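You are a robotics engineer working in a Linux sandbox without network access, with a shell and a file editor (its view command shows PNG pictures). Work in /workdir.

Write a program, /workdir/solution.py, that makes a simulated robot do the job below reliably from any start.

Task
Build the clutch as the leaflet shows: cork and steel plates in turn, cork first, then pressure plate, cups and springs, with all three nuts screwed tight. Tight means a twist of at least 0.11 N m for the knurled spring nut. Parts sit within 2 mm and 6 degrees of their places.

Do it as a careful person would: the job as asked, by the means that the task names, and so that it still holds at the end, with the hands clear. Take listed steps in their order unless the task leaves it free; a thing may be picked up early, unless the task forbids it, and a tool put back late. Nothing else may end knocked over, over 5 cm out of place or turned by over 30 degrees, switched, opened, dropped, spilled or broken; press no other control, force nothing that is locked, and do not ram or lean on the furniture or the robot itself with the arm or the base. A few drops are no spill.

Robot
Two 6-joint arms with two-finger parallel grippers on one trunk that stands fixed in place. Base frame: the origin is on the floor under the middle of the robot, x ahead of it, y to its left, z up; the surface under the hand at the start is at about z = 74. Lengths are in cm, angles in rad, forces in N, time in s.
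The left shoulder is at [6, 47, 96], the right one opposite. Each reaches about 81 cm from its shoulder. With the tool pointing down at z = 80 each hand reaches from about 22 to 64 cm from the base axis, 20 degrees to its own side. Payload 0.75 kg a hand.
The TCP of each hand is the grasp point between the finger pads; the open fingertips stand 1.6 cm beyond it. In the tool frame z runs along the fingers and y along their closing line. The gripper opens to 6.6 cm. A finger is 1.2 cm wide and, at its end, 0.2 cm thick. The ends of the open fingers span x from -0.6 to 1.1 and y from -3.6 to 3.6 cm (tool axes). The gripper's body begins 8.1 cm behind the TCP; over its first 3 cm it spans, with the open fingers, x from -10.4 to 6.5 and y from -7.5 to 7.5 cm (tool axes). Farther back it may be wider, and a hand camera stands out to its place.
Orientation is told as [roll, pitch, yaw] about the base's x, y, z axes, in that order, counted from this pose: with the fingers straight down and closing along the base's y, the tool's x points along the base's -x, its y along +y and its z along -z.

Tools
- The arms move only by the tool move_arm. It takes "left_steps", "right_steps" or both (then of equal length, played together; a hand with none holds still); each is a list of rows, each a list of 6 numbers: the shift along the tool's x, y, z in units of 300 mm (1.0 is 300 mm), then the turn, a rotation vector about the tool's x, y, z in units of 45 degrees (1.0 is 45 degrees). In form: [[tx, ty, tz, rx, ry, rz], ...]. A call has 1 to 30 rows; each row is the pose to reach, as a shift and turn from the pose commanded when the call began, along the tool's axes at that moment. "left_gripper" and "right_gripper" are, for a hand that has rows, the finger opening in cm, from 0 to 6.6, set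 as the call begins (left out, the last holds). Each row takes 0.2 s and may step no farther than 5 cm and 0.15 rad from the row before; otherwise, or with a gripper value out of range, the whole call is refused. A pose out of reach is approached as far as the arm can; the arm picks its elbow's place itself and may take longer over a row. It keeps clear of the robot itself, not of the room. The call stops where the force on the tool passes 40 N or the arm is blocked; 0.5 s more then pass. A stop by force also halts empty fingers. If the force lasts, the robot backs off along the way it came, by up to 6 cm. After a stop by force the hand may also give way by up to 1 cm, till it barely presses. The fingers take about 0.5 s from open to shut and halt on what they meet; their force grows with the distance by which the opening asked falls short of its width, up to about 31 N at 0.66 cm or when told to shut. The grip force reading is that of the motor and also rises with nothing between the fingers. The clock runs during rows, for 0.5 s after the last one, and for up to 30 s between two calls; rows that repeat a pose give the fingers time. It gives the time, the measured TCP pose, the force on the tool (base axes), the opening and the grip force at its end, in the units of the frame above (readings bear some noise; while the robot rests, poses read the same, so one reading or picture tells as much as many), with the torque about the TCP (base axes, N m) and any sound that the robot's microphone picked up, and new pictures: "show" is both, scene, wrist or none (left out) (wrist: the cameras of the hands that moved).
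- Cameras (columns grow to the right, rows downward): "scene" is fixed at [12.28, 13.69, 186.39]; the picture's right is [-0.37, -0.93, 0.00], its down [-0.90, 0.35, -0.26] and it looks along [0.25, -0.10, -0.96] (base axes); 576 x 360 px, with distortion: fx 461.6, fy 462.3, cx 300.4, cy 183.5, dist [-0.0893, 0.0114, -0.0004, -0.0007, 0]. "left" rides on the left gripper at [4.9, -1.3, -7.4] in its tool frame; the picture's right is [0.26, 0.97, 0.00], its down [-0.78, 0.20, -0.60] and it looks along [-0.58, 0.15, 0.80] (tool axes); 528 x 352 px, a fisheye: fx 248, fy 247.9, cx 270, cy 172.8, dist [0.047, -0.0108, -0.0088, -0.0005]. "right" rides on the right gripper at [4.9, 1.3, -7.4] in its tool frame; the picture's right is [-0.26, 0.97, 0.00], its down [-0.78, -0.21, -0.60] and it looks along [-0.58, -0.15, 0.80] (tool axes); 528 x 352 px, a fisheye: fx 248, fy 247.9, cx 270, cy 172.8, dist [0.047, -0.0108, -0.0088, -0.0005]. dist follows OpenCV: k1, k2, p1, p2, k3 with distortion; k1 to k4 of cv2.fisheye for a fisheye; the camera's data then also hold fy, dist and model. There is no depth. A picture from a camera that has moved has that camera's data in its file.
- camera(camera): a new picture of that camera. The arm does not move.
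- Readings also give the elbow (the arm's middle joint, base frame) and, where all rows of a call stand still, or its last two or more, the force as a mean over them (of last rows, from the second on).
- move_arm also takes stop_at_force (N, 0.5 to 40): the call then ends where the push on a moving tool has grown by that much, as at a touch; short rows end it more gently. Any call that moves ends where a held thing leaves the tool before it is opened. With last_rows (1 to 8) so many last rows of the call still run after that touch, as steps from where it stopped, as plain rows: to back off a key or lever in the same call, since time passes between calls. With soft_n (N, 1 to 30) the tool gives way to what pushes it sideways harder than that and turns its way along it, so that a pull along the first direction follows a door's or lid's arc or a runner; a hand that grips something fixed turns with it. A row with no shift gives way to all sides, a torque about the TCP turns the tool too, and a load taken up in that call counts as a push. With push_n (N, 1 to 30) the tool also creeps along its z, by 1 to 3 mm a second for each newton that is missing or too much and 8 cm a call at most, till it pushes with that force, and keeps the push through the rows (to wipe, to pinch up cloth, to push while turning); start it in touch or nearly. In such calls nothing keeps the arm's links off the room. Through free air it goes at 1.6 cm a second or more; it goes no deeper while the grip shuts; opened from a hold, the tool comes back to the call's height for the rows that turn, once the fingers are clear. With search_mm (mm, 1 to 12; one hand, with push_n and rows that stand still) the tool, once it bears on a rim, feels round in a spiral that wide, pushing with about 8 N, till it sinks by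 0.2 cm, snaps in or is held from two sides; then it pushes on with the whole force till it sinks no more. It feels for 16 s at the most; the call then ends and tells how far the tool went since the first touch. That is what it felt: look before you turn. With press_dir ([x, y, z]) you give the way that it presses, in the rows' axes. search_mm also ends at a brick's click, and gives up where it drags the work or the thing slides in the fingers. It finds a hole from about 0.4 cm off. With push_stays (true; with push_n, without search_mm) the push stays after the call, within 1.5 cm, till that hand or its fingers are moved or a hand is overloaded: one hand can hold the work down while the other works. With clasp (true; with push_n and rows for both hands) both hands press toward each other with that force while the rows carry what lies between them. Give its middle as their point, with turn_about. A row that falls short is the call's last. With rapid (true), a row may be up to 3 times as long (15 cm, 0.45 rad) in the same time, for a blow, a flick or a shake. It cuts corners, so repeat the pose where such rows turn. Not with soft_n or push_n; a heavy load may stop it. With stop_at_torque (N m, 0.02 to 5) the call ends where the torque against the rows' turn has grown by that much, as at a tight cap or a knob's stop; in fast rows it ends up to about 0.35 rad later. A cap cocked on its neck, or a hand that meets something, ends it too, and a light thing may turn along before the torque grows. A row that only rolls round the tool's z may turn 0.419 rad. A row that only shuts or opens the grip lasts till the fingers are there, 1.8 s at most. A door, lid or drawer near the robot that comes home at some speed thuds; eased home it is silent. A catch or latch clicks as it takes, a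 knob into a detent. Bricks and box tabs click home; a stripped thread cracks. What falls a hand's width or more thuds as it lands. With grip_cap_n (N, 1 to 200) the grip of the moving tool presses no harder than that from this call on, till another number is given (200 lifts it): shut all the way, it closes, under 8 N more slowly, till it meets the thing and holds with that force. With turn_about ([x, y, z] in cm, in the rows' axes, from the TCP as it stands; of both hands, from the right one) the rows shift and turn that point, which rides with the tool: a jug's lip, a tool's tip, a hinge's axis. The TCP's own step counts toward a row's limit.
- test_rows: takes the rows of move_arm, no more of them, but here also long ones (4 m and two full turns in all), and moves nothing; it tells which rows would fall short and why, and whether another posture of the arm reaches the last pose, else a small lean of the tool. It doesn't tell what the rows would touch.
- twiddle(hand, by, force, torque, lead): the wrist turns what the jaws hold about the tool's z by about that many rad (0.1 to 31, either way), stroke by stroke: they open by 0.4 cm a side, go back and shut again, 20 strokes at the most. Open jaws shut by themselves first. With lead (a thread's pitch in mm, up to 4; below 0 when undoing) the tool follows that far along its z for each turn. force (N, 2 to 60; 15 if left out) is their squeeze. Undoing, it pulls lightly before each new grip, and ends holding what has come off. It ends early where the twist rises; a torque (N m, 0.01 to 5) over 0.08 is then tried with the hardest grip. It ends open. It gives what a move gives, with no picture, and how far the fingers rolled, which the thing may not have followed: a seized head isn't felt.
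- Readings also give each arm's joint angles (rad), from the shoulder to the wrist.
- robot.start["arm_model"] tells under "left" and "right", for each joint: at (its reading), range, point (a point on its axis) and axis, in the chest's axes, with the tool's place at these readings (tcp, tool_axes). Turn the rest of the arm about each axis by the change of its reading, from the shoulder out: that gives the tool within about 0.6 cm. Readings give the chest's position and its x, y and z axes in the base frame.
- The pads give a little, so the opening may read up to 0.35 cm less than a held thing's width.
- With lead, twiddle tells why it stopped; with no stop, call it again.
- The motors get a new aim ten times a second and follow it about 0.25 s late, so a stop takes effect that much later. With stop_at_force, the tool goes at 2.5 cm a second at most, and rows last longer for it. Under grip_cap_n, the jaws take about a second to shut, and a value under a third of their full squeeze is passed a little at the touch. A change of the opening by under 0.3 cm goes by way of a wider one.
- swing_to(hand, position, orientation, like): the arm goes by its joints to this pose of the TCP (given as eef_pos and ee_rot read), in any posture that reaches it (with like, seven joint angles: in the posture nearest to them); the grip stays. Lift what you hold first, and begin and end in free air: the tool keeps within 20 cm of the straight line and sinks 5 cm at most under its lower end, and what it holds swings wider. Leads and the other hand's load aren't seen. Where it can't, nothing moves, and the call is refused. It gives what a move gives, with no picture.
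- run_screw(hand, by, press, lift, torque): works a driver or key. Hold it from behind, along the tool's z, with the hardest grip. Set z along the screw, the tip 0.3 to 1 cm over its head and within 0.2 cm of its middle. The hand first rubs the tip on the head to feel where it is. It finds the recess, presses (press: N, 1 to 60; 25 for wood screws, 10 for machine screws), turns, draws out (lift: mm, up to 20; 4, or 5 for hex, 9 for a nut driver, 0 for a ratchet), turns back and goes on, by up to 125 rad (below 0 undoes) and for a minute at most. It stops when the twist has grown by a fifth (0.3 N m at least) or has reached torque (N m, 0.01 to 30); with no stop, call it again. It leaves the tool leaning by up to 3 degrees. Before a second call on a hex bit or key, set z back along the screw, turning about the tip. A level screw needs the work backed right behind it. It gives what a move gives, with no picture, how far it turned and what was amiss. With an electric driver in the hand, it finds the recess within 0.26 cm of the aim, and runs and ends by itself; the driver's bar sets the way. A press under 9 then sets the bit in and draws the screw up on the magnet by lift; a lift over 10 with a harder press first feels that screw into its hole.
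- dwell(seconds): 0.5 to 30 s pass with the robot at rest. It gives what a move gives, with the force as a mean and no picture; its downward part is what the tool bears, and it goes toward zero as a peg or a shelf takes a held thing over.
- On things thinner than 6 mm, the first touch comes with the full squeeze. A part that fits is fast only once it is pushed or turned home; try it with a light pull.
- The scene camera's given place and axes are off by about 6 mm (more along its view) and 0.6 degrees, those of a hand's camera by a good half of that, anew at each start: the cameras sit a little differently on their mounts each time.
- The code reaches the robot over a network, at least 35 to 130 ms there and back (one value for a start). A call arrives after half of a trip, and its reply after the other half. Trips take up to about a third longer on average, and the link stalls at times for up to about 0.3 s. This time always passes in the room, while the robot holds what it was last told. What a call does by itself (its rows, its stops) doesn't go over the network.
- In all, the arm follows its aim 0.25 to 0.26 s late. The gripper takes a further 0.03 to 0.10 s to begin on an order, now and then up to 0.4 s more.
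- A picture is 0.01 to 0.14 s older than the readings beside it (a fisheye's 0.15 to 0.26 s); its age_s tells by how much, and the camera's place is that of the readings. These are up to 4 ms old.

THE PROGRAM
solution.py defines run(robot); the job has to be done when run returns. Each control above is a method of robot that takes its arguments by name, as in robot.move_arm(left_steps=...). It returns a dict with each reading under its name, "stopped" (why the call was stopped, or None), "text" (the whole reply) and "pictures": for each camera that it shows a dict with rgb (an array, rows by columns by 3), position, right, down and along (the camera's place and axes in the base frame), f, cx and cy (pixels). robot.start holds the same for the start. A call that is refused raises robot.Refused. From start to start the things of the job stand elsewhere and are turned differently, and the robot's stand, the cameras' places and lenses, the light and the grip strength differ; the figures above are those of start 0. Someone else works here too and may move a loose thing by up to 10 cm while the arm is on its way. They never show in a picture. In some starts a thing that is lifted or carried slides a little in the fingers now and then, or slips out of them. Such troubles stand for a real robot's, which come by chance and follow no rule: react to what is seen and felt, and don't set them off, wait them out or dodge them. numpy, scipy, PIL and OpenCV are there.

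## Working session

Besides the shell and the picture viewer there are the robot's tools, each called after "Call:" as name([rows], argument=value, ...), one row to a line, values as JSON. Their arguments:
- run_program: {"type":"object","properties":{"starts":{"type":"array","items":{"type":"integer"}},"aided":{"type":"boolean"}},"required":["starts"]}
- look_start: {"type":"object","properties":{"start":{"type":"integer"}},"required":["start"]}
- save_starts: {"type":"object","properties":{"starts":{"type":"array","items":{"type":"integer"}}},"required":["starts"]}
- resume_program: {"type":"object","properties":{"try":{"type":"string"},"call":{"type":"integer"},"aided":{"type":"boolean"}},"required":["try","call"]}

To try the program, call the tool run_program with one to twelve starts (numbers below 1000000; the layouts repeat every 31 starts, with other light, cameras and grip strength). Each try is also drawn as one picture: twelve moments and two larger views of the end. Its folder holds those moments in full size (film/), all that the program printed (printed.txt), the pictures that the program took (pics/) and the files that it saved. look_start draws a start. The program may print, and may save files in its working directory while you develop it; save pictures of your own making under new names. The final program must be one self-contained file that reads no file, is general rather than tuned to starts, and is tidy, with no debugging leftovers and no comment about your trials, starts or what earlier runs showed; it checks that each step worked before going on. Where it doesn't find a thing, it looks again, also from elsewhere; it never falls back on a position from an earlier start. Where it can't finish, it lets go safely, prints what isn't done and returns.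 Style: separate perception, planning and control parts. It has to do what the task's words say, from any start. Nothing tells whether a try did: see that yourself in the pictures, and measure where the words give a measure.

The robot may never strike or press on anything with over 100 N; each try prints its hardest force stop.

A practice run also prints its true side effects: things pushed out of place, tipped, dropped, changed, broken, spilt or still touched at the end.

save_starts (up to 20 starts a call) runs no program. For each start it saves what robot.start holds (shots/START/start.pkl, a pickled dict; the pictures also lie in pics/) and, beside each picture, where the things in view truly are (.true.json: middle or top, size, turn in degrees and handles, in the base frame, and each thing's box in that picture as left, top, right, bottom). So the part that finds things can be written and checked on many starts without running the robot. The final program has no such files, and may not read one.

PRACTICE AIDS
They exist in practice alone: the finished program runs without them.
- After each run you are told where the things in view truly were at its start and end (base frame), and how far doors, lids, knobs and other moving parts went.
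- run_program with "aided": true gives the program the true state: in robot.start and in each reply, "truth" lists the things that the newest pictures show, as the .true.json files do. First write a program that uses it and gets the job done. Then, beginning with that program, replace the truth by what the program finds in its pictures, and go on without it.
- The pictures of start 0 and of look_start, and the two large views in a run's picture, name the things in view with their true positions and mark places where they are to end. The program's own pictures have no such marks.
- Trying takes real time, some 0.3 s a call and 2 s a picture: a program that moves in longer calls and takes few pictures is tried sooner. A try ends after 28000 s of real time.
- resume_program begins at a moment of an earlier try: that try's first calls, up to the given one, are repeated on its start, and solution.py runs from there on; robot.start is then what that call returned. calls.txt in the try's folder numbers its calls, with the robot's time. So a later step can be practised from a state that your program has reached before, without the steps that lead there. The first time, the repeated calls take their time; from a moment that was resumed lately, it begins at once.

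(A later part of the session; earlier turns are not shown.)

Call:
run_program(starts=[417,425,427,428,429,430,431,432,433,436,448,456], aided=true)

```text
start 417: the program ran to its end; ended at 1346 s after 786 calls; force stops 0; side effects: none; picture: runs/037_start417/film.png
truly, at the start (base frame, cm): clutch basket middle [58.6, 13.5, 78.3], turned -91.0 degrees; cork plate middle [45.7, 42.7, 76.5], turned -82.0 degrees; steel plate middle [46.7, -9.7, 76.4], turned -104.0 degrees; cork plate middle [59.3, 42.5, 76.5], turned -70.0 degrees; steel plate middle [46.7, -23.5, 76.4], turned -85.0 degrees; cork plate middle [45.9, 56.5, 76.5], turned -97.0 degrees; steel plate middle [60.3, -23.5, 76.7], turned -110.0 degrees; cork plate middle [59.5, 56.3, 76.5], turned -76.0 degrees; pressure plate middle [63.1, -18.9, 77.0], turned 0.0 degrees; spring cup middle [39.7, 19.7, 75.0], turned -128.0 degrees; clutch spring middle [39.7, 13.5, 75.5], turned -136.0 degrees; spring cup middle [35.6, 32.5, 75.0], turned 48.0 degrees; clutch spring middle [43.4, 11.2, 75.5], turned 112.0 degrees; spring cup middle [42.2, 6.8, 75.0], turned -38.0 degrees; clutch spring middle [56.2, -3.4, 76.9], turned -146.0 degrees; knurled spring nut middle [50.2, -31.7, 74.8], turned 2.0 degrees
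truly, at the end (base frame, cm): clutch basket middle [58.7, 13.4, 78.3], turned -91.0 degrees; cork plate middle [58.6, 13.4, 79.8], turned 150.0 degrees; cork plate middle [58.6, 13.4, 79.3], turned -91.0 degrees; cork plate middle [58.6, 13.5, 78.3], turned 149.0 degrees; cork plate middle [58.6, 13.5, 78.8], turned -151.0 degrees; pressure plate middle [58.6, 13.4, 80.8], turned 29.0 degrees; spring cup middle [57.6, 15.3, 79.6], turned -114.0 degrees; clutch spring middle [57.6, 15.3, 80.2], turned -124.0 degrees; spring cup middle [57.5, 11.7, 79.6], turned -87.0 degrees; clutch spring middle [60.7, 13.4, 80.2], turned 137.0 degrees; spring cup middle [60.7, 13.4, 79.6], turned -7.0 degrees; clutch spring middle [57.5, 11.6, 80.2], turned 160.0 degrees; knurled spring nut middle [57.6, 15.3, 82.5], turned 10.0 degrees; knurled spring nut middle [60.8, 13.4, 82.5], turned -11.0 degrees; knurled spring nut middle [57.6, 11.6, 82.5], turned -33.0 degrees; clutch parts board middle [52.5, 46.4, 75.1], turned -91.0 degrees
Setback: the cork plate slipped out
The clutch is built, and all three nuts are tight.

start 425: the program ran to its end; ended at 1797 s after 899 calls; force stops 0; side effects: none; picture: runs/037_start425/film.png
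truly, at the start (base frame, cm): clutch basket middle [38.4, 12.9, 78.3], turned -10.0 degrees; cork plate middle [42.4, 38.9, 76.5], turned -84.0 degrees; steel plate middle [38.9, -10.9, 76.4], turned -105.0 degrees; cork plate middle [56.0, 38.3, 76.5], turned -72.0 degrees; steel plate middle [38.6, -24.7, 76.4], turned -88.0 degrees; cork plate middle [43.0, 52.7, 76.5], turned -99.0 degrees; steel plate middle [52.2, -24.9, 76.4], turned -111.0 degrees; cork plate middle [56.6, 52.1, 76.5], turned -78.0 degrees; pressure plate middle [42.5, -6.3, 77.1], turned -122.0 degrees; spring cup middle [48.7, 26.4, 76.4], turned 81.0 degrees; clutch spring middle [64.0, 22.3, 75.5], turned 159.0 degrees; spring cup middle [53.2, 23.2, 75.0], turned -30.0 degrees; clutch spring middle [53.2, 9.7, 75.5], turned -59.0 degrees; spring cup middle [59.3, 18.6, 75.0], turned 170.0 degrees; clutch spring middle [61.0, 1.9, 74.6], turned 98.0 degrees; knurled spring nut middle [54.1, 17.1, 74.8], turned -89.0 degrees
truly, at the end (base frame, cm): clutch basket middle [38.4, 13.0, 78.3], turned -11.0 degrees; cork plate middle [38.4, 12.9, 79.8], turned -131.0 degrees; pressure plate middle [38.4, 13.0, 80.8], turned 108.0 degrees; spring cup middle [38.8, 15.0, 79.6], turned 38.0 degrees; clutch spring middle [36.4, 12.3, 80.2], turned 127.0 degrees; spring cup middle [36.4, 12.3, 79.6], turned -29.0 degrees; spring cup middle [40.0, 11.6, 79.6], turned 162.0 degrees; clutch spring middle [40.0, 11.6, 80.2], turned 53.0 degrees; knurled spring nut middle [36.4, 12.3, 82.5], turned -102.0 degrees; knurled spring nut middle [40.0, 11.6, 82.5], turned -87.0 degrees; knurled spring nut middle [38.8, 15.1, 82.5], turned 99.0 degrees; clutch parts board middle [49.3, 42.4, 75.1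], turned -93.0 degrees; folded blue t-shirt middle [50.9, -63.4, 76.9], turned -89.0 degrees; folded blue t-shirt middle [52.6, -62.9, 74.9], turned -91.0 degrees
Setback: the fingers missed the steel plate
Setback: the cork plate slipped out
Setback: the cork plate slipped out
Setback: the fingers missed the spring
Setback: the fingers missed the spring
Setback: a part slipped out of the fingers
Setback: the nut is not where it was
The clutch is built, and all three nuts are tight.

start 427: the program ran to its end; ended at 1422 s after 796 calls; force stops 0; side effects: none; picture: runs/037_start427/film.png
truly, at the start (base frame, cm): clutch basket middle [50.7, 17.8, 78.3], turned -89.0 degrees; cork plate middle [34.8, 45.4, 76.5], turned -88.0 degrees; steel plate middle [36.7, -4.7, 76.4], turned -104.0 degrees; cork plate middle [48.3, 43.8, 76.5], turned -76.0 degrees; steel plate middle [36.7, -18.5, 76.4], turned -85.0 degrees; cork plate middle [36.5, 59.1, 76.5], turned -103.0 degrees; steel plate middle [50.3, -18.5, 76.4], turned -110.0 degrees; cork plate middle [50.0, 57.5, 76.5], turned -82.0 degrees; pressure plate middle [35.0, -13.3, 77.3], turned -177.0 degrees; spring cup middle [61.4, 45.9, 75.0], turned 43.0 degrees; clutch spring middle [36.6, 15.9, 75.5], turned 135.0 degrees; spring cup middle [43.2, 32.7, 76.4], turned -123.0 degrees; clutch spring middle [38.6, 34.3, 76.9], turned 152.0 degrees; spring cup middle [28.4, 19.0, 75.0], turned 3.0 degrees; clutch spring middle [59.4, -4.5, 75.5], turned -122.0 degrees; knurled spring nut middle [61.4, -8.2, 74.8], turned -27.0 degrees
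truly, at the end (base frame, cm): clutch basket middle [50.3, 18.1, 78.3], turned -89.0 degrees; cork plate middle [50.3, 18.1, 79.8], turned -150.0 degrees; pressure plate middle [50.3, 18.1, 80.8], turned -90.0 degrees; spring cup middle [49.2, 16.3, 79.6], turned -69.0 degrees; clutch spring middle [52.3, 18.2, 80.2], turned 150.0 degrees; spring cup middle [52.3, 18.2, 79.6], turned -137.0 degrees; clutch spring middle [49.2, 19.9, 80.2], turned 134.0 degrees; spring cup middle [49.2, 19.9, 79.6], turned 17.0 degrees; clutch spring middle [49.2, 16.4, 80.2], turned 171.0 degrees; knurled spring nut middle [49.2, 19.9, 82.5], turned -3.0 degrees; knurled spring nut middle [52.4, 18.1, 82.5], turned -18.0 degrees; knurled spring nut middle [49.2, 16.3, 82.5], turned -93.0 degrees; clutch parts board middle [42.0, 48.4, 75.1], turned -97.0 degrees; folded blue t-shirt middle [45.9, -58.4, 76.9], turned -89.0 degrees; folded blue t-shirt middle [47.6, -57.9, 74.9], turned -91.0 degrees
Setback: the nut is not where it was
The clutch is built, and all three nuts are tight.

start 428: the program ran to its end; ended at 1432 s after 800 calls; force stops 0; side effects: none; picture: runs/037_start428/film.png
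truly, at the start (base frame, cm): clutch basket middle [53.8, 24.4, 78.3], turned -96.0 degrees; cork plate middle [38.4, 49.3, 76.5], turned -81.0 degrees; steel plate middle [43.6, -3.7, 76.4], turned -103.0 degrees; cork plate middle [52.0, 49.4, 76.5], turned -69.0 degrees; steel plate middle [43.8, -17.5, 76.4], turned -84.0 degrees; cork plate middle [38.3, 63.1, 76.5], turned -96.0 degrees; steel plate middle [57.4, -17.3, 76.4], turned -109.0 degrees; cork plate middle [51.9, 63.2, 76.5], turned -75.0 degrees; pressure plate middle [51.8, -13.1, 77.3], turned 52.0 degrees; spring cup middle [38.8, 39.1, 76.4], turned 4.0 degrees; clutch spring middle [56.4, 35.0, 74.6], turned -179.0 degrees; spring cup middle [30.7, 39.8, 75.0], turned 132.0 degrees; clutch spring middle [32.2, 22.1, 75.5], turned 2.0 degrees; spring cup middle [31.6, 30.9, 75.0], turned -147.0 degrees; clutch spring middle [32.4, 14.7, 75.5], turned -37.0 degrees; knurled spring nut middle [30.5, -8.3, 74.8], turned 139.0 degrees
truly, at the end (base frame, cm): clutch basket middle [53.2, 24.5, 78.3], turned -98.0 degrees; cork plate middle [53.2, 24.5, 79.8], turned -159.0 degrees; pressure plate middle [53.2, 24.5, 80.8], turned 141.0 degrees; spring cup middle [52.4, 26.5, 79.6], turned -21.0 degrees; clutch spring middle [51.8, 22.9, 80.2], turned -130.0 degrees; spring cup middle [51.8, 22.9, 79.6], turned 151.0 degrees; clutch spring middle [52.4, 26.5, 80.2], turned 21.0 degrees; spring cup middle [55.2, 24.2, 79.6], turned -142.0 degrees; clutch spring middle [55.2, 24.2, 80.2], turned -21.0 degrees; knurled spring nut middle [52.4, 26.5, 82.5], turned 173.0 degrees; knurled spring nut middle [51.9, 22.9, 82.5], turned 161.0 degrees; knurled spring nut middle [55.3, 24.2, 82.5],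 turned 2.0 degrees; clutch parts board middle [45.2, 53.1, 75.1], turned -90.0 degrees; folded blue t-shirt middle [50.9, -53.4, 76.9], turned -89.0 degrees; folded blue t-shirt middle [52.6, -52.9, 74.9], turned -91.0 degrees
Setback: a part slipped out of the fingers
The clutch is built, and all three nuts are tight.

start 429: the program ran to its end; ended at 1343 s after 744 calls; force stops 0; side effects: none; picture: runs/037_start429/film.png
truly, at the start (base frame, cm): clutch basket middle [45.9, 20.2, 78.3], turned -90.0 degrees; cork plate middle [34.7, 42.6, 76.5], turned -82.0 degrees; steel plate middle [37.8, -4.0, 76.4], turned -104.0 degrees; cork plate middle [48.3, 42.5, 76.5], turned -70.0 degrees; steel plate middle [37.7, -17.8, 76.4], turned -86.0 degrees; cork plate middle [34.9, 56.4, 76.5], turned -97.0 degrees; steel plate middle [51.3, -17.9, 76.4], turned -110.0 degrees; cork plate middle [48.5, 56.3, 76.5], turned -76.0 degrees; pressure plate middle [40.1, -17.3, 77.3], turned -126.0 degrees; spring cup middle [27.3, 23.2, 75.0], turned 30.0 degrees; clutch spring middle [49.3, 65.6, 75.5], turned -96.0 degrees; spring cup middle [35.9, 25.2, 75.0], turned 96.0 degrees; clutch spring middle [56.1, 18.2, 75.5], turned 66.0 degrees; spring cup middle [56.4, 14.7, 75.0], turned -3.0 degrees; clutch spring middle [50.2, 7.7, 76.9], turned 115.0 degrees; knurled spring nut middle [26.7, 10.6, 74.8], turned 116.0 degrees
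truly, at the end (base frame, cm): clutch basket middle [45.4, 20.6, 78.3], turned -90.0 degrees; cork plate middle [45.5, 20.6, 78.8], turned -150.0 degrees; cork plate middle [45.5, 20.6, 79.8], turned -150.0 degrees; pressure plate middle [45.5, 20.6, 80.8], turned 30.0 degrees; spring cup middle [47.5, 20.6, 79.6], turned 45.0 degrees; clutch spring middle [47.5, 20.6, 80.2], turned -158.0 degrees; spring cup middle [44.4, 22.4, 79.6], turned 95.0 degrees; clutch spring middle [44.4, 22.3, 80.2], turned 63.0 degrees; spring cup middle [44.4, 18.8, 79.6], turned -63.0 degrees; clutch spring middle [44.4, 18.8, 80.2], turned 125.0 degrees; knurled spring nut middle [47.5, 20.6, 82.5], turned 139.0 degrees; knurled spring nut middle [44.4, 18.7, 82.5], turned -151.0 degrees; knurled spring nut middle [44.4, 22.4, 82.5], turned 138.0 degrees; clutch parts board middle [41.6, 46.3, 75.1], turned -91.0 degrees; folded blue t-shirt middle [45.9, -58.4, 76.9], turned -89.0 degrees; folded blue t-shirt middle [47.6, -57.9, 74.9], turned -91.0 degrees
The clutch is built, and all three nuts are tight.

start 430: the program ran to its end; ended at 1944 s after 1186 calls; force stops 1, the hardest at 40 N; side effects: none; picture: runs/037_start430/film.png
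truly, at the start (base frame, cm): clutch basket middle [53.9, 3.5, 78.3], turned -90.0 degrees; cork plate middle [43.3, 28.7, 76.5], turned -77.0 degrees; steel plate middle [41.3, -19.6, 76.4], turned -102.0 degrees; cork plate middle [56.9, 29.7, 76.5], turned -65.0 degrees; steel plate middle [41.8, -33.4, 76.4], turned -85.0 degrees; cork plate middle [42.3, 42.4, 76.5], turned -92.0 degrees; steel plate middle [55.4, -32.9, 76.4], turned -108.0 degrees; cork plate middle [55.8, 43.4, 76.5], turned -71.0 degrees; pressure plate middle [54.2, -22.8, 76.9], turned 100.0 degrees; spring cup middle [36.0, 17.9, 74.9], turned -51.0 degrees; clutch spring middle [42.7, 16.6, 76.9], turned 84.0 degrees; spring cup middle [32.1, 0.4, 75.0], turned -49.0 degrees; clutch spring middle [33.7, 25.7, 75.5], turned 110.0 degrees; spring cup middle [30.6, -6.3, 75.0], turned 162.0 degrees; clutch spring middle [38.3, -0.1, 75.5], turned -159.0 degrees; knurled spring nut middle [41.6, -3.0, 74.8], turned -149.0 degrees
truly, at the end (base frame, cm): clutch basket middle [57.2, 3.7, 78.3], turned -32.0 degrees; cork plate middle [57.2, 3.6, 78.3], turned -92.0 degrees; cork plate middle [57.2, 3.7, 78.8], turned 28.0 degrees; cork plate middle [57.2, 3.7, 79.3], turned 148.0 degrees; cork plate middle [57.2, 3.7, 79.8], turned -92.0 degrees; pressure plate middle [57.1, 3.6, 80.8], turned 90.0 degrees; spring cup middle [58.2, 1.8, 79.6], turned -132.0 degrees; clutch spring middle [55.1, 3.6, 80.2], turned 124.0 degrees; spring cup middle [55.1, 3.7, 79.6], turned 29.0 degrees; clutch spring middle [58.2, 1.8, 80.2], turned -142.0 degrees; spring cup middle [58.3, 5.4, 79.6], turned -59.0 degrees; clutch spring middle [58.2, 5.5, 80.2], turned -117.0 degrees; knurled spring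 nut middle [58.3, 5.4, 82.5], turned -59.0 degrees; knurled spring nut middle [55.1, 3.7, 82.5], turned -36.0 degrees; knurled spring nut middle [58.2, 1.8, 82.5], turned -117.0 degrees; clutch parts board middle [50.1, 32.9, 75.1], turned -86.0 degrees
Setback: a part slipped out of the fingers
Setback: stopped in row 2 (left hand): the force on the tool passed its limit at 40 N (the readings are from after the stop); the commanded pose is now the measured one
Setback: the fingers missed the spring cup
Setback: the nut is not where it was
Setback: the fingers missed the nut on its stud
Setback: no nut is in its place
Setback: the basket is not where it was
The clutch is built, and all three nuts are tight.

start 431: the program ran to its end; ended at 1246 s after 711 calls; force stops 0; side effects: none; picture: runs/037_start431/film.png
truly, at the start (base frame, cm): clutch basket middle [39.7, 19.8, 78.3], turned 175.0 degrees; cork plate middle [35.2, 43.2, 76.5], turned -81.0 degrees; steel plate middle [36.7, -4.7, 76.4], turned -104.0 degrees; cork plate middle [48.8, 43.2, 76.5], turned -69.0 degrees; steel plate middle [36.7, -18.5, 76.4], turned -87.0 degrees; cork plate middle [35.2, 57.0, 76.5], turned -96.0 degrees; steel plate middle [50.3, -18.5, 76.4], turned -110.0 degrees; cork plate middle [48.8, 57.0, 76.5], turned -75.0 degrees; pressure plate middle [48.5, -4.3, 77.1], turned -17.0 degrees; spring cup middle [28.7, 11.2, 75.0], turned -101.0 degrees; clutch spring middle [26.2, 33.1, 75.5], turned 88.0 degrees; spring cup middle [34.8, 33.6, 76.4], turned -168.0 degrees; clutch spring middle [56.7, 14.8, 75.5], turned 130.0 degrees; spring cup middle [28.6, 18.8, 75.0], turned 39.0 degrees; clutch spring middle [40.4, 9.7, 75.5], turned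 130.0 degrees; knurled spring nut middle [28.0, -13.8, 74.8], turned -57.0 degrees
truly, at the end (base frame, cm): clutch basket middle [39.1, 20.5, 78.3], turned 178.0 degrees; cork plate middle [39.1, 20.5, 79.8], turned 178.0 degrees; pressure plate middle [39.1, 20.5, 80.8], turned -63.0 degrees; spring cup middle [39.0, 18.5, 79.6], turned -104.0 degrees; clutch spring middle [41.0, 21.5, 80.2], turned 80.0 degrees; spring cup middle [41.0, 21.5, 79.6], turned -142.0 degrees; clutch spring middle [37.4, 21.7, 80.2], turned 108.0 degrees; spring cup middle [37.4, 21.7, 79.6], turned 66.0 degrees; clutch spring middle [39.0, 18.5, 80.2], turned 123.0 degrees; knurled spring nut middle [41.0, 21.5, 82.5], turned -21.0 degrees; knurled spring nut middle [39.0, 18.5, 82.5], turned -86.0 degrees; knurled spring nut middle [37.3, 21.7, 82.5], turned -21.0 degrees; clutch parts board middle [42.0, 47.0, 75.1], turned -90.0 degrees; folded blue t-shirt middle [45.9, -58.4, 76.9], turned -89.0 degrees; folded blue t-shirt middle [47.6, -57.9, 74.9], turned -91.0 degrees
Setback: the nut is not where it was
The clutch is built, and all three nuts are tight.

start 432: the program ran to its end; ended at 1812 s after 1028 calls; force stops 0; side effects: none; picture: runs/037_start432/film.png
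truly, at the start (base frame, cm): clutch basket middle [54.9, 3.9, 78.3], turned -79.0 degrees; cork plate middle [41.7, 27.7, 76.5], turned -81.0 degrees; steel plate middle [41.6, -22.3, 76.4], turned -100.0 degrees; cork plate middle [55.3, 27.7, 76.5], turned -69.0 degrees; steel plate middle [42.5, -36.0, 76.4], turned -83.0 degrees; cork plate middle [41.7, 41.5, 76.5], turned -96.0 degrees; steel plate middle [56.1, -35.0, 76.4], turned -106.0 degrees; cork plate middle [55.3, 41.5, 76.5], turned -75.0 degrees; pressure plate middle [41.7, -21.5, 77.3], turned -121.0 degrees; spring cup middle [31.1, 6.7, 75.0], turned -27.0 degrees; clutch spring middle [38.5, -2.5, 75.5], turned -142.0 degrees; spring cup middle [31.1, -8.7, 75.0], turned -103.0 degrees; clutch spring middle [33.8, 34.4, 75.5], turned 169.0 degrees; spring cup middle [65.1, 40.9, 75.0], turned 151.0 degrees; clutch spring middle [41.6, 7.2, 75.5], turned -89.0 degrees; knurled spring nut middle [33.3, -5.0, 74.8], turned -100.0 degrees
truly, at the end (base frame, cm): clutch basket middle [54.0, 4.1, 78.3], turned -80.0 degrees; cork plate middle [54.0, 4.2, 79.3], turned 100.0 degrees; cork plate middle [54.0, 4.2, 78.8], turned -140.0 degrees; cork plate middle [53.9, 4.1, 78.3], turned 100.0 degrees; cork plate middle [54.0, 4.2, 79.8], turned -140.0 degrees; pressure plate middle [54.0, 4.1, 80.8], turned -81.0 degrees; spring cup middle [53.3, 2.1, 79.6], turned -37.0 degrees; clutch spring middle [56.0, 4.4, 80.2], turned -106.0 degrees; spring cup middle [56.0, 4.4, 79.6], turned -3.0 degrees; clutch spring middle [53.3, 2.2, 80.2], turned -5.0 degrees; spring cup middle [52.6, 5.7, 79.6], turned 112.0 degrees; clutch spring middle [52.6, 5.6, 80.2], turned -77.0 degrees; knurled spring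 nut middle [56.0, 4.5, 82.5], turned -55.0 degrees; knurled spring nut middle [53.2, 2.2, 82.5], turned 155.0 degrees; knurled spring nut middle [52.6, 5.7, 82.5], turned 94.0 degrees; clutch parts board middle [48.5, 31.5, 75.1], turned -90.0 degrees
Setback: the fingers missed the steel plate
Setback: the fingers missed the steel plate
Setback: a part slipped out of the fingers
Setback: the fingers missed the steel plate
Setback: the steel plate does not fit in as it is held
Setback: the steel plate slipped out
Setback: a part slipped out of the fingers
Setback: the fingers missed the nut on its stud
The clutch is built, and all three nuts are tight.

start 433: the program ran to its end; ended at 1406 s after 794 calls; force stops 0; side effects: none; picture: runs/037_start433/film.png
truly, at the start (base frame, cm): clutch basket middle [50.4, 13.2, 78.3], turned -88.0 degrees; cork plate middle [41.5, 42.3, 76.5], turned -88.0 degrees; steel plate middle [42.7, -13.0, 76.4], turned -106.0 degrees; cork plate middle [55.0, 40.6, 76.5], turned -76.0 degrees; steel plate middle [42.3, -26.8, 76.4], turned -89.0 degrees; cork plate middle [43.2, 56.0, 76.5], turned -103.0 degrees; steel plate middle [55.9, -27.2, 76.4], turned -112.0 degrees; cork plate middle [56.7, 54.3, 76.5], turned -82.0 degrees; pressure plate middle [58.2, -16.6, 77.0], turned 82.0 degrees; spring cup middle [39.3, 22.8, 75.0], turned -55.0 degrees; clutch spring middle [60.8, 16.2, 75.5], turned 102.0 degrees; spring cup middle [33.7, 22.9, 75.0], turned 28.0 degrees; clutch spring middle [61.7, 26.9, 74.6], turned 76.0 degrees; spring cup middle [31.1, 8.1, 75.0], turned 91.0 degrees; clutch spring middle [54.5, -2.6, 76.9], turned -139.0 degrees; knurled spring nut middle [31.9, -23.7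, 74.8], turned -62.0 degrees
truly, at the end (base frame, cm): clutch basket middle [49.6, 13.9, 78.3], turned -87.0 degrees; cork plate middle [49.6, 13.9, 79.8], turned -147.0 degrees; pressure plate middle [49.6, 14.0, 80.8], turned 33.0 degrees; spring cup middle [48.4, 15.7, 79.6], turned -52.0 degrees; clutch spring middle [51.7, 14.1, 80.2], turned 101.0 degrees; spring cup middle [48.7, 12.1, 79.6], turned -13.0 degrees; clutch spring middle [48.7, 12.1, 80.2], turned 59.0 degrees; spring cup middle [51.7, 14.1, 79.6], turned 137.0 degrees; clutch spring middle [48.4, 15.7, 80.2], turned -91.0 degrees; knurled spring nut middle [48.6, 12.1, 82.5], turned -36.0 degrees; knurled spring nut middle [51.7, 14.1, 82.5], turned -74.0 degrees; knurled spring nut middle [48.4, 15.7, 82.5], turned 68.0 degrees; clutch parts board middle [48.7, 45.2, 75.1], turned -97.0 degrees; folded blue t-shirt middle [50.9, -63.4, 76.9], turned -89.0 degrees; folded blue t-shirt middle [52.6, -62.9, 74.9], turned -91.0 degrees
Setback: a part slipped out of the fingers
Setback: a part slipped out of the fingers
The clutch is built, and all three nuts are tight.

start 436: the program ran to its end; ended at 1439 s after 798 calls; force stops 1, the hardest at 44 N; side effects: none; picture: runs/037_start436/film.png
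truly, at the start (base frame, cm): clutch basket middle [42.3, 9.1, 78.3], turned 81.0 degrees; cork plate middle [38.9, 35.4, 76.5], turned -80.0 degrees; steel plate middle [37.9, -16.8, 76.4], turned -104.0 degrees; cork plate middle [52.5, 35.6, 76.5], turned -68.0 degrees; steel plate middle [37.9, -30.6, 76.4], turned -85.0 degrees; cork plate middle [38.8, 49.2, 76.5], turned -95.0 degrees; steel plate middle [51.5, -30.6, 76.7], turned -110.0 degrees; cork plate middle [52.4, 49.4, 76.5], turned -74.0 degrees; pressure plate middle [52.7, -25.4, 76.9], turned 12.0 degrees; spring cup middle [57.3, 14.4, 75.0], turned 119.0 degrees; clutch spring middle [25.5, 36.2, 75.5], turned 72.0 degrees; spring cup middle [26.6, 5.2, 75.0], turned -141.0 degrees; clutch spring middle [33.6, 23.2, 76.9], turned -112.0 degrees; spring cup middle [27.3, 21.9, 75.0], turned -6.0 degrees; clutch spring middle [35.3, -4.3, 76.9], turned -100.0 degrees; knurled spring nut middle [27.8, -11.1, 74.8], turned -113.0 degrees
truly, at the end (base frame, cm): clutch basket middle [41.8, 9.6, 78.3], turned 83.0 degrees; cork plate middle [41.8, 9.5, 79.8], turned -97.0 degrees; pressure plate middle [41.8, 9.6, 80.8], turned 83.0 degrees; spring cup middle [43.1, 11.2, 79.6], turned 65.0 degrees; clutch spring middle [42.6, 7.7, 80.2], turned 49.0 degrees; spring cup middle [39.8, 9.9, 79.6], turned -118.0 degrees; clutch spring middle [39.7, 9.9, 80.2], turned -123.0 degrees; spring cup middle [42.6, 7.7, 79.6], turned -14.0 degrees; clutch spring middle [43.1, 11.2, 80.2], turned -95.0 degrees; knurled spring nut middle [42.7, 7.6, 82.5], turned -82.0 degrees; knurled spring nut middle [43.1, 11.2, 82.5], turned 154.0 degrees; knurled spring nut middle [39.8, 9.8, 82.5], turned 171.0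 degrees; clutch parts board middle [45.7, 39.3, 75.1], turned -89.0 degrees; folded blue t-shirt middle [45.9, -68.4, 76.9], turned -89.0 degrees; folded blue t-shirt middle [47.6, -67.9, 74.9], turned -91.0 degrees; clutch fittings board middle [44.6, -20.6, 75.1], turned -90.0 degrees
Setback: a part slipped out of the fingers
Setback: the steel plate hangs over its place
Setback: stopped in row 2 (left hand): the force on the tool passed its limit at 44 N (the readings are from after the stop); the commanded pose is now the measured one
Setback: the steel plate is not where it was
Setback: the nut is not where it was
Setback: the nut is not where it was
The clutch is built, and all three nuts are tight.

start 448: the program ran to its end; ended at 1436 s after 817 calls; force stops 0; side effects: none; picture: runs/037_start448/film.png
truly, at the start (base frame, cm): clutch basket middle [58.6, 13.5, 78.3], turned -91.0 degrees; cork plate middle [45.7, 42.7, 76.5], turned -82.0 degrees; steel plate middle [46.7, -9.7, 76.4], turned -104.0 degrees; cork plate middle [59.3, 42.5, 76.5], turned -70.0 degrees; steel plate middle [46.7, -23.5, 76.4], turned -85.0 degrees; cork plate middle [45.9, 56.5, 76.5], turned -97.0 degrees; steel plate middle [60.3, -23.5, 76.7], turned -110.0 degrees; cork plate middle [59.5, 56.3, 76.5], turned -76.0 degrees; pressure plate middle [63.1, -18.9, 77.0], turned 0.0 degrees; spring cup middle [39.7, 19.7, 75.0], turned -128.0 degrees; clutch spring middle [39.7, 13.5, 75.5], turned -136.0 degrees; spring cup middle [35.6, 32.5, 75.0], turned 48.0 degrees; clutch spring middle [43.4, 11.2, 75.5], turned 112.0 degrees; spring cup middle [42.2, 6.8, 75.0], turned -38.0 degrees; clutch spring middle [56.2, -3.4, 76.9], turned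 -146.0 degrees; knurled spring nut middle [50.2, -31.7, 74.8], turned 2.0 degrees
truly, at the end (base frame, cm): clutch basket middle [57.3, 13.7, 78.3], turned -91.0 degrees; cork plate middle [57.3, 13.7, 78.8], turned 149.0 degrees; cork plate middle [57.3, 13.7, 79.3], turned -91.0 degrees; cork plate middle [57.3, 13.8, 78.3], turned 149.0 degrees; cork plate middle [57.3, 13.7, 79.8], turned 149.0 degrees; pressure plate middle [57.2, 13.7, 80.8], turned 29.0 degrees; spring cup middle [56.2, 15.5, 79.6], turned -114.0 degrees; clutch spring middle [56.3, 15.6, 80.2], turned -149.0 degrees; spring cup middle [56.2, 11.9, 79.6], turned -89.0 degrees; clutch spring middle [59.3, 13.7, 80.2], turned 136.0 degrees; spring cup middle [59.3, 13.7, 79.6], turned -22.0 degrees; clutch spring middle [56.2, 11.9, 80.2], turned -162.0 degrees; knurled spring nut middle [56.2, 15.6, 82.5], turned 21.0 degrees; knurled spring nut middle [59.4, 13.7, 82.5], turned -23.0 degrees; knurled spring nut middle [56.2, 11.9, 82.5], turned 0.0 degrees; clutch parts board middle [52.5, 46.4, 75.1], turned -91.0 degrees
Setback: a part slipped out of the fingers
Setback: the steel plate slipped out
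Setback: the fingers missed the nut on its stud
The clutch is built, and all three nuts are tight.

start 456: the program ran to its end; ended at 1090 s after 495 calls; force stops 1, the hardest at 40 N; side effects: none; picture: runs/037_start456/film.png
truly, at the start (base frame, cm): clutch basket middle [38.4, 12.9, 78.3], turned -10.0 degrees; cork plate middle [42.4, 38.9, 76.5], turned -84.0 degrees; steel plate middle [38.9, -10.9, 76.4], turned -105.0 degrees; cork plate middle [56.0, 38.3, 76.5], turned -72.0 degrees; steel plate middle [38.6, -24.7, 76.4], turned -88.0 degrees; cork plate middle [43.0, 52.7, 76.5], turned -99.0 degrees; steel plate middle [52.2, -24.9, 76.4], turned -111.0 degrees; cork plate middle [56.6, 52.1, 76.5], turned -78.0 degrees; pressure plate middle [42.5, -6.3, 77.1], turned -122.0 degrees; spring cup middle [48.7, 26.4, 76.4], turned 81.0 degrees; clutch spring middle [64.0, 22.3, 75.5], turned 159.0 degrees; spring cup middle [53.2, 23.2, 75.0], turned -30.0 degrees; clutch spring middle [53.2, 9.7, 75.5], turned -59.0 degrees; spring cup middle [59.3, 18.6, 75.0], turned 170.0 degrees; clutch spring middle [61.0, 1.9, 74.6], turned 98.0 degrees; knurled spring nut middle [54.1, 17.1, 74.8], turned -89.0 degrees
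truly, at the end (base frame, cm): clutch basket middle [38.4, 12.9, 78.3], turned -10.0 degrees; cork plate middle [38.4, 12.9, 79.8], turned -70.0 degrees; pressure plate middle [38.4, 12.9, 80.8], turned 110.0 degrees; spring cup middle [38.8, 15.0, 79.6], turned 27.0 degrees; spring cup middle [36.5, 12.2, 79.6], turned -25.0 degrees; spring cup middle [40.0, 11.5, 79.6], turned 160.0 degrees; clutch spring middle [60.9, 2.6, 74.6], turned 97.0 degrees; knurled spring nut middle [54.1, 17.1, 74.8], turned -89.0 degrees; knurled spring nut middle [66.8, -3.6, 74.8], turned -120.0 degrees; knurled spring nut middle [51.2, 14.8, 74.8], turned 98.0 degrees; clutch parts board middle [49.3, 42.4, 75.1], turned -93.0 degrees; folded blue t-shirt middle [50.9, -63.4, 76.9], turned -89.0 degrees; folded blue t-shirt middle [52.6, -62.9, 74.9], turned -91.0 degrees
Setback: the fingers missed the steel plate
Setback: the fingers missed the spring
Setback: the fingers missed the spring
Setback: the fingers missed the spring
Setback: stopped in row 2 (left hand): the force on the tool passed its limit at 40 N (the readings are from after the stop); the commanded pose is now the measured one
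Setback: the spring is not where it was
Setback: the spring is not where it was
Setback: the fingers missed the spring
Setback: the spring is not where it was
Setback: the spring is not where it was
Setback: the fingers missed the spring
Setback: the fingers missed the spring
Setback: the spring is not where it was
Setback: the spring is not where it was
Setback: the fingers missed the spring
Cannot go on: the fingers missed the spring
Not put in: spring, nut, nut, nut
```

```bash
cd /workdir && grep -n "MOVE spring \|SETBACK" runs/037_start456/notes.txt | cut -c1-170; n=$(grep -n "MOVE spring [0-9]" runs/037_start456/notes.txt | sed -n 3p | cut -d: -f1); sed -n "$n,+95p" runs/037_start456/notes.txt | cut -c1-175
```

```text
115:[79] SETBACK the fingers missed the steel plate
405:[239] MOVE spring cup 0.01 left 0 True [47.64 27.08 76.49] yaw 0.0 lean 0.1
444:[259] MOVE spring cup 0.01 left 0 True [52.18 23.87 75.07] yaw 0.0 lean 0.1
481:[276] MOVE spring cup 0.29 left 12 True [58.35 19.29 75.07] yaw 0.0 lean 0.1
521:[296] MOVE spring 0.28 left 12 True [52.37 10.31 75.54] yaw -0.0 lean 0.4
559:[316] MOVE spring 0.40 left 12 True [63.01 23.04 75.49] yaw -0.0 lean 0.2
595:[334] MOVE spring 7.32 left 58 False [60.61  2.52 74.59] yaw 7.4 lean 90.0
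608:[344] SETBACK the fingers missed the spring
619:[351] MOVE spring 7.41 left -58 False [60.47  2.75 74.59] yaw 7.0 lean 90.0
631:[361] SETBACK the fingers missed the spring
642:[368] MOVE spring 10.28 left -58 False [60.18  2.69 74.62] yaw 8.3 lean 90.0
655:[378] SETBACK the fingers missed the spring
666:[384] MOVE spring 10.46 left 62 False [60.16  2.72 74.65] yaw 8.6 lean 90.0
680:[393] SETBACK stopped in row 2 (left hand): the force on the tool passed its limit at 40 N (the readings are from after the stop); the commanded pose is now the measu
681:[394] MOVE spring 12.43 left 58 False [60.15  2.49 74.6 ] yaw 8.2 lean 90.0
684:[395] SETBACK the spring is not where it was
695:[401] MOVE spring 12.49 left 58 False [60.22  2.55 74.68] yaw 9.4 lean 89.9
698:[402] SETBACK the spring is not where it was
709:[408] MOVE spring 13.06 left -58 False [60.36  2.49 74.64] yaw 7.9 lean 90.0
722:[418] SETBACK the fingers missed the spring
733:[424] MOVE spring 12.90 left 58 False [60.58  2.78 74.63] yaw 9.1 lean 90.0
736:[425] SETBACK the spring is not where it was
747:[431] MOVE spring 14.17 left 62 False [60.26  2.64 74.65] yaw 7.9 lean 90.0
750:[432] SETBACK the spring is not where it was
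761:[438] MOVE spring 15.31 left 62 False [60.18  2.71 74.65] yaw 8.0 lean 90.0
774:[448] SETBACK the fingers missed the spring
785:[455] MOVE spring 16.19 left -58 False [60.2   2.7  74.63] yaw 8.0 lean 90.0
799:[465] SETBACK the fingers missed the spring
810:[471] MOVE spring 12.88 left 66 False [59.76  3.86 74.62] yaw 5.7 lean 90.0
813:[472] SETBACK the spring is not where it was
824:[477] MOVE spring 13.68 left 66 False [59.75  3.89 74.64] yaw 6.6 lean 90.0
827:[478] SETBACK the spring is not where it was
838:[483] MOVE spring 11.63 left 90 False [60.06  3.61 74.61] yaw 7.8 lean 90.2
852:[494] SETBACK the fingers missed the spring
[334] MOVE spring 7.32 left 58 False [60.61  2.52 74.59] yaw 7.4 lean 90.0
[335] sight spring [60.19  2.36 74.63] yaw 9.4 lean 90.1 0.39 76 [-0.43 -0.16  0.04] ('TRUE', [61.0, 1.9, 74.6], 98.0, 90)
[335]    there spring 0.39 0.22 0.88
[336] sight spring [60.45  2.26 74.67] yaw 12.7 lean 90.1 0.23 76 [ 0.26 -0.1   0.03] ('TRUE', [61.0, 1.9, 74.6], 98.0, 90)
[336]    there spring 0.23 0.14 0.81
[337]     edge -1.64 [-0.65  0.63 -3.01  0.  ]
[338]     edge 0.00 [-0.08  0.05  0.48 -0.  ]
[339] TEXT left hand out of reach, approached as far as the arm can: row 7 (row 7: joint 2 at its end (1 is at the shoulder); short by 0.5 cm and 0.0 rad)
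[339]     edge -2.68 [-0.35  0.4  -2.16  0.01]
[340]     edge 0.00 [ 0.42 -0.39  1.71  0.01]
[341]     edge 0.00 [ 0.2  -0.11  0.21  0.  ]
[342]     edge -0.90 [-0.17  0.11 -1.42 -0.01]
[343] gap 0.0 of 1.24 [-0.21  0.06 -1.86 -0.01]
[344] SETBACK the fingers missed the spring
[347] suspect spring 0.20 [59.7   3.01 75.4 ] yaw 0.0 lean 0.0
[348] identify spring [60.47  2.75 74.59] yaw 7.0 lean 90.0 0.42 100 ('TRUE', [61.0, 2.1, 74.6], 98.0, 90)
[348]    there spring 0.42 0.27 0.97
[351] identify spring [60.56  2.75 74.63] yaw 7.9 lean 90.1 0.37 100 ('TRUE', [61.0, 2.1, 74.6], 98.0, 90)
[351]    there spring 0.37 0.24 0.96
[351] identify spring [60.19  2.87 74.58] yaw 27.5 lean 90.0 0.20 76 ('TRUE', [61.0, 2.1, 74.6], 98.0, 90)
[351]    there spring 0.20 0.14 0.67
[351]    there spring 0.43 0.28 0.97
[351]    there spring 0.36 0.23 0.96
[351]    there spring 0.25 0.11 0.82
[351] MOVE spring 7.41 left -58 False [60.47  2.75 74.59] yaw 7.0 lean 90.0
[352] sight spring [60.53  2.75 74.69] yaw 7.8 lean 90.2 0.49 100 [ 0.06 -0.    0.11] ('TRUE', [61.0, 2.1, 74.6], 98.0, 90)
[352]    there spring 0.49 0.32 0.99
[353] sight spring [61.    2.79 74.52] yaw 7.9 lean 90.4 0.48 100 [ 0.48  0.04 -0.17] ('TRUE', [61.0, 2.1, 74.6], 98.0, 90)
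[353]    there spring 0.48 0.36 0.92
[354]     edge -1.02 [-0.67  0.49 -3.15 -0.01]
[355]     edge 0.00 [-0.03  0.12  0.33  0.  ]
[356]     edge -2.97 [-0.55  0.62 -2.78  0.  ]
[357]     edge 0.00 [-0.33  0.2  -0.22 -0.  ]
[358]     edge 0.00 [ 0.1  -0.17  0.5  -0.  ]
[359]     edge -3.11 [-0.4   0.62 -2.97  0.01]
[360] gap 0.0 of 1.24 [-0.21  0.32 -2.84  0.01]
[361] SETBACK the fingers missed the spring
[364] suspect spring 0.25 [59.75  3.04 75.4 ] yaw 0.0 lean 0.0
[365] identify spring [60.44  2.76 74.62] yaw 6.6 lean 90.0 0.35 100 ('TRUE', [61.0, 2.1, 74.6], 98.0, 90)
[365]    there spring 0.35 0.26 0.98
[368] identify spring [60.18  2.69 74.62] yaw 8.3 lean 90.0 0.48 100 ('TRUE', [61.0, 2.1, 74.6], 98.0, 90)
[368]    there spring 0.48 0.36 0.99
[368] identify spring [59.45  2.76 75.5 ] yaw 0.0 lean 0.1 0.24 100 ('TRUE', [61.0, 2.1, 74.6], 98.0, 90)
[368]    there spring 0.24 0.09 0.49
[368]    there spring 0.47 0.34 0.99
[368]    there spring 0.48 0.36 0.99
[368]    there spring 0.24 0.15 0.85
[368] MOVE spring 10.28 left -58 False [60.18  2.69 74.62] yaw 8.3 lean 90.0
[369] sight spring [60.54  2.73 74.64] yaw 7.2 lean 90.2 0.46 100 [0.36 0.05 0.02] ('TRUE', [61.0, 2.1, 74.6], 98.0, 90)
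[369]    there spring 0.46 0.31 0.99
[370] sight spring [60.91  2.79 74.55] yaw 7.7 lean 90.4 0.41 100 [ 0.36  0.05 -0.09] ('TRUE', [61.0, 2.1, 74.6], 98.0, 90)
[370]    there spring 0.41 0.29 0.96
[371]     edge -1.62 [-0.32  0.42 -2.05  0.01]
[372]     edge 0.00 [-0.24  0.06  0.12 -0.  ]
[373]     edge 0.00 [ 0.   -0.09  0.21 -0.  ]
[374]     edge -1.88 [-0.5   0.57 -3.19 -0.  ]
[375]     edge 0.00 [0.02 0.04 0.3  0.  ]
[376] TEXT left hand out of reach, approached as far as the arm can: row 9 (row 9: joint 2 at its end (1 is at the shoulder); short by 0.5 cm and 0.0 rad)
[376]     edge -3.48 [-0.59  0.67 -3.62  0.  ]
[377] gap 0.01 of 1.24 [-0.36  0.21 -3.24 -0.  ]
[378] SETBACK the fingers missed the spring
[380] suspect spring 0.25 [59.66  3.04 75.4 ] yaw 0.0 lean 0.0
[381] identify spring [60.12  2.69 74.59] yaw 7.9 lean 90.1 0.48 100 ('TRUE', [61.0, 2.1, 74.6], 98.0, 90)
[381]    there spring 0.48 0.34 0.99
[384] identify spring [60.16  2.72 74.65] yaw 8.6 lean 90.0 0.44 100 ('TRUE', [61.0, 2.1, 74.6], 98.0, 90)
[384]    there spring 0.44 0.38 0.99
[384] identify spring [60.06  2.93 74.61] yaw 10.2 lean 90.0 0.25 76 ('TRUE', [61.0, 2.1, 74.6], 98.0, 90)
[384]    there spring 0.25 0.07 0.62
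[384]    there spring 0.48 0.32 0.99
[384]    there spring 0.47 0.37 0.99
[384]    there spring 0.32 0.20 0.86
[384] MOVE spring 10.46 left 62 False [60.16  2.72 74.65] yaw 8.6 lean 90.0
[385] sight spring [60.21  2.46 74.65] yaw 8.0 lean 90.0 0.28 76 [ 0.05 -0.26  0.  ] ('TRUE', [61.0, 2.1, 74.6], 98.0, 90)
[385]    there spring 0.28 0.15 0.87
[386] sight spring [60.15  2.49 74.6 ] yaw 8.2 lean 90.0 0.38 45 [-0.06  0.04 -0.05] ('TRUE', [61.0, 2.1, 74.6], 98.0, 90)
[386]    there spring 0.38 0.17 0.91
[387] TEXT left hand out of reach, approached as far as the arm can: row 4 (row 4: joint 2 at its end (1 is at the shoulder); short by 0.8 cm and 0.017 rad)
[387]     edge -3.93 [-0.87  0.76 -3.88  0.  ]
[388]     edge 0.00 [ 0.34 -0.19  1.43  0.01]
[389]     edge 0.00 [-0.05  0.01 -0.27 -0.  ]
[390] TEXT left hand out of reach, approached as far as the arm can: row 3 (row 3: joint 2 at its end (1 is at the shoulder); short by 0.5 cm and 0.0 rad)
[390]     edge -2.87 [-0.04 -0.05 -2.11 -0.  ]
[391]     edge -2.71 [ 0.17 -0.1  -1.45  0.  ]
[392] gap 0.0 of 1.24 [ 0.6   0.05 -1.61  0.01]
[393] STOPPED stopped in row 2 (left hand): the force on the tool passed its limit at 40 N (the readings are from after the stop); the commanded pose is now the mea
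[393] SETBACK stopped in row 2 (left hand): the force on the tool passed its limit at 40 N (the readings are from after the stop); the commanded pose is now the measured one
[394] MOVE spring 12.43 left 58 False [60.15  2.49 74.6 ] yaw 8.2 lean 90.0
[395] sight spring [60.62  1.36 74.56] yaw 3.0 lean 89.9 0.22 76 [ 0.48 -1.13 -0.04] ('TRUE', [61.0, 2.1, 74.6], 98.0, 90)
[395]    there spring 0.22 0.07 0.06
[395] SETBACK the spring is not where it was
[397] suspect spring 0.22 [59.4   2.99 75.4 ] yaw 0.0 lean 0.0
[398] identify spring [60.22  2.55 74.68] yaw 9.4 lean 89.9 0.55 100 ('TRUE', [61.0, 2.1, 74.6], 98.0, 90)
[398]    there spring 0.55 0.42 0.98
[401] identify spring [60.58  2.75 74.62] yaw 8.2 lean 90.1 0.45 100 ('TRUE', [61.0, 2.1, 74.6], 98.0, 90)
[401]    there spring 0.45 0.31 0.96
[401] identify spring [60.18  2.84 74.54] yaw 26.7 lean 90.0 0.26 70 ('TRUE', [61.0, 2.1, 74.6], 98.0, 90)
```

```bash
cd /workdir && sed -n 420,520p src/b_shapes.py; cat dev/rp.py; grep -n "def job_at" -A14 dev/lib.py
```

```text
    size, symmetry, close_look = 1.5, 0, 14
    most_hang, touch_radius = 0.7, 0.9

    @property
    def top(self):
        return self.length / 2

    @property
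    def bottom(self):
        return -self.length / 2

    def rests(self):
        """The poses in which the part can stand or lie on a level at height zero."""
        ends = [pose(rot_x(flip), self.top * UP) for flip in ((0,) if self.reversible else (0, np.pi))]
        lying = rot_y(np.pi / 2 - (self.rim - self.radius) / (self.length - 0.2))
        return ends + [pose(rot_z(yaw) @ lying, (self.rim + self.radius) / 2 * UP)
                       for yaw in np.arange(0, 180 if self.reversible else 360, 15) * DEG]

    def edges(self, eye):
        barrels, circles = self.profile()
        bearing = np.arctan2(eye[1], eye[0])
        rounds = [arc(radius, height, 28, bearing, bearing + 2 * np.pi) for radius, height in circles]
        sides = [flanks(eye, radius, low + 0.1, high - 0.1, int(6 * (high - low)))
                 for radius, low, high in barrels if high - low > 0.4]
        points, tangents = joined(rounds + sides)
        probes = points[:, None] + np.arange(0.35, 1.8, 0.15)[:, None] ** 2 * unit(eye - points)[:, None]
        seen = np.min([cylinder_distance(probes, *barrel) for barrel in barrels], axis=(0, 2)) > -0.015
        upper = eye[2] > 0
        end, bore = (self.top, self.bore) if upper else (self.bottom, self.lower_bore)
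        mouth = arc(bore, end, 24)
        hole = arc(self.lower_bore if upper else self.bore, -end + self.floor, 16)
        return joined([(points, tangents, seen), (*mouth, np.full(24, abs(eye[2]) > 0.25 * np.linalg.norm(eye))),
                       (*hole, np.hypot(*sight_at(hole[0], eye, end)[:, :2].T) < bore - 0.1)])

    def distance(self, points):
        return cylinder_distance(points, self.rim, self.bottom, self.top)


class Cup(Sleeve):
    """A grey cup with a flange at its top and a hole in its floor."""

    name, reversible = "spring cup", False
    radius, rim, length, bore, lower_bore, bevel, flange, floor = 0.8, 1.045, 2.0, 0.735, 0.335, 0.08, 0.15, 0.12
    grip, drop = 0.1, 0.8
    tint = (-0.15, -0.12), (0.06, 0.1)

    def profile(self):
        return ([(self.radius, self.bottom + self.bevel, self.top), (self.rim, self.top - self.flange, self.top)],
                [(self.rim, self.top - 0.01), (self.radius - self.bevel, self.bottom)])


class Spring(Sleeve):
    """A green coil."""

    name, reversible = "spring", True
    radius, rim, length, bore, lower_bore, bevel, floor = 0.62, 0.62, 3.0, 0.475, 0.475, 0.12, 0.0
    grip, drop = 0.45, 1.3
    tint = (-2.0, 0.05), (-0.25, 0.7)

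    def profile(self):
        high = self.top - self.bevel
        return [(self.radius, -high, high)], [(self.radius, high), (self.radius, -high)]


class Nut(Sleeve):
    """A brass nut: a knurled barrel over a plain collar."""

    name, reversible = "nut", False
    radius, rim, length, bore, lower_bore, bevel, floor = 0.73, 0.73, 1.6, 0.34, 0.34, 0.085, 0.0
    collar, shoulder = 0.665, -0.255
    grip, drop, most_hang = 0.45, 0.0, np.inf
    tint = (0.1, 0.52), (0.55, 2.0)

    def profile(self):
        face = self.radius - self.bevel
        return ([(self.radius, self.shoulder, self.top - self.bevel), (self.collar, self.bottom, self.top)],
                [(face, self.top), (self.radius, self.shoulder), (self.collar, self.bottom)])


"""replay a run's own solution.py against its log; pickles the Job at the given call numbers: rp.py RUN n1 n2 ..."""
import sys,os,pickle,types
run=sys.argv[1];marks=sorted(map(int,sys.argv[2:]));D='/workdir/runs/'+run
os.makedirs('/tmp/rp/'+run,exist_ok=True);os.chdir('/tmp/rp/'+run)
f=open(D+'/log.pkl','rb')
class Refused(Exception): pass
class Done(BaseException): pass
m=types.ModuleType('sol');sys.modules['sol']=m;exec(compile(open(D+'/solution.py').read(),'sol','exec'),m.__dict__)
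if os.path.exists(D+'/modes.txt'): m.MODES={m.START:open(D+'/modes.txt').read()}
m.LIMIT=1e9
jobs=[];init=m.Job.__init__
def I(s,r): init(s,r);jobs.append(s)
m.Job.__init__=I
class P(pickle.Pickler):
    def persistent_id(s,o): return 'robot' if isinstance(o,(m.Logged,R)) else None
class R:
    Refused=Refused
    def __init__(s): s.start=pickle.load(f)[2];s.n=0
    def __getattr__(s,name):
        if name.startswith('_'): raise AttributeError(name)
        def call(**kw):
            if s.n in marks:
                P(open('job_%d.pkl'%s.n,'wb')).dump(jobs[0]);print('saved',s.n)
                if s.n==marks[-1]: raise Done
            s.n+=1;n,k,r=pickle.load(f)
            assert n==name and k.keys()==kw.keys(),(s.n,'diverged')
            if isinstance(r,str): raise Refused(r)
            return r
        return call
try: m.run(R())
except Done: pass
92:def job_at(run,n): return _J(open('/tmp/rp/%s/job_%d.pkl'%(run,n),'rb')).load()
93-def shot_at(L,cal,k):
94-    r=L[k][2];h=[h for h in SIDES if h in r.get('pictures',{})][0]
95-    return Shot(h,cal.linkage[h].joints(read_tool(r,h)),r[h+'_finger_gap'],r['pictures'][h])
```

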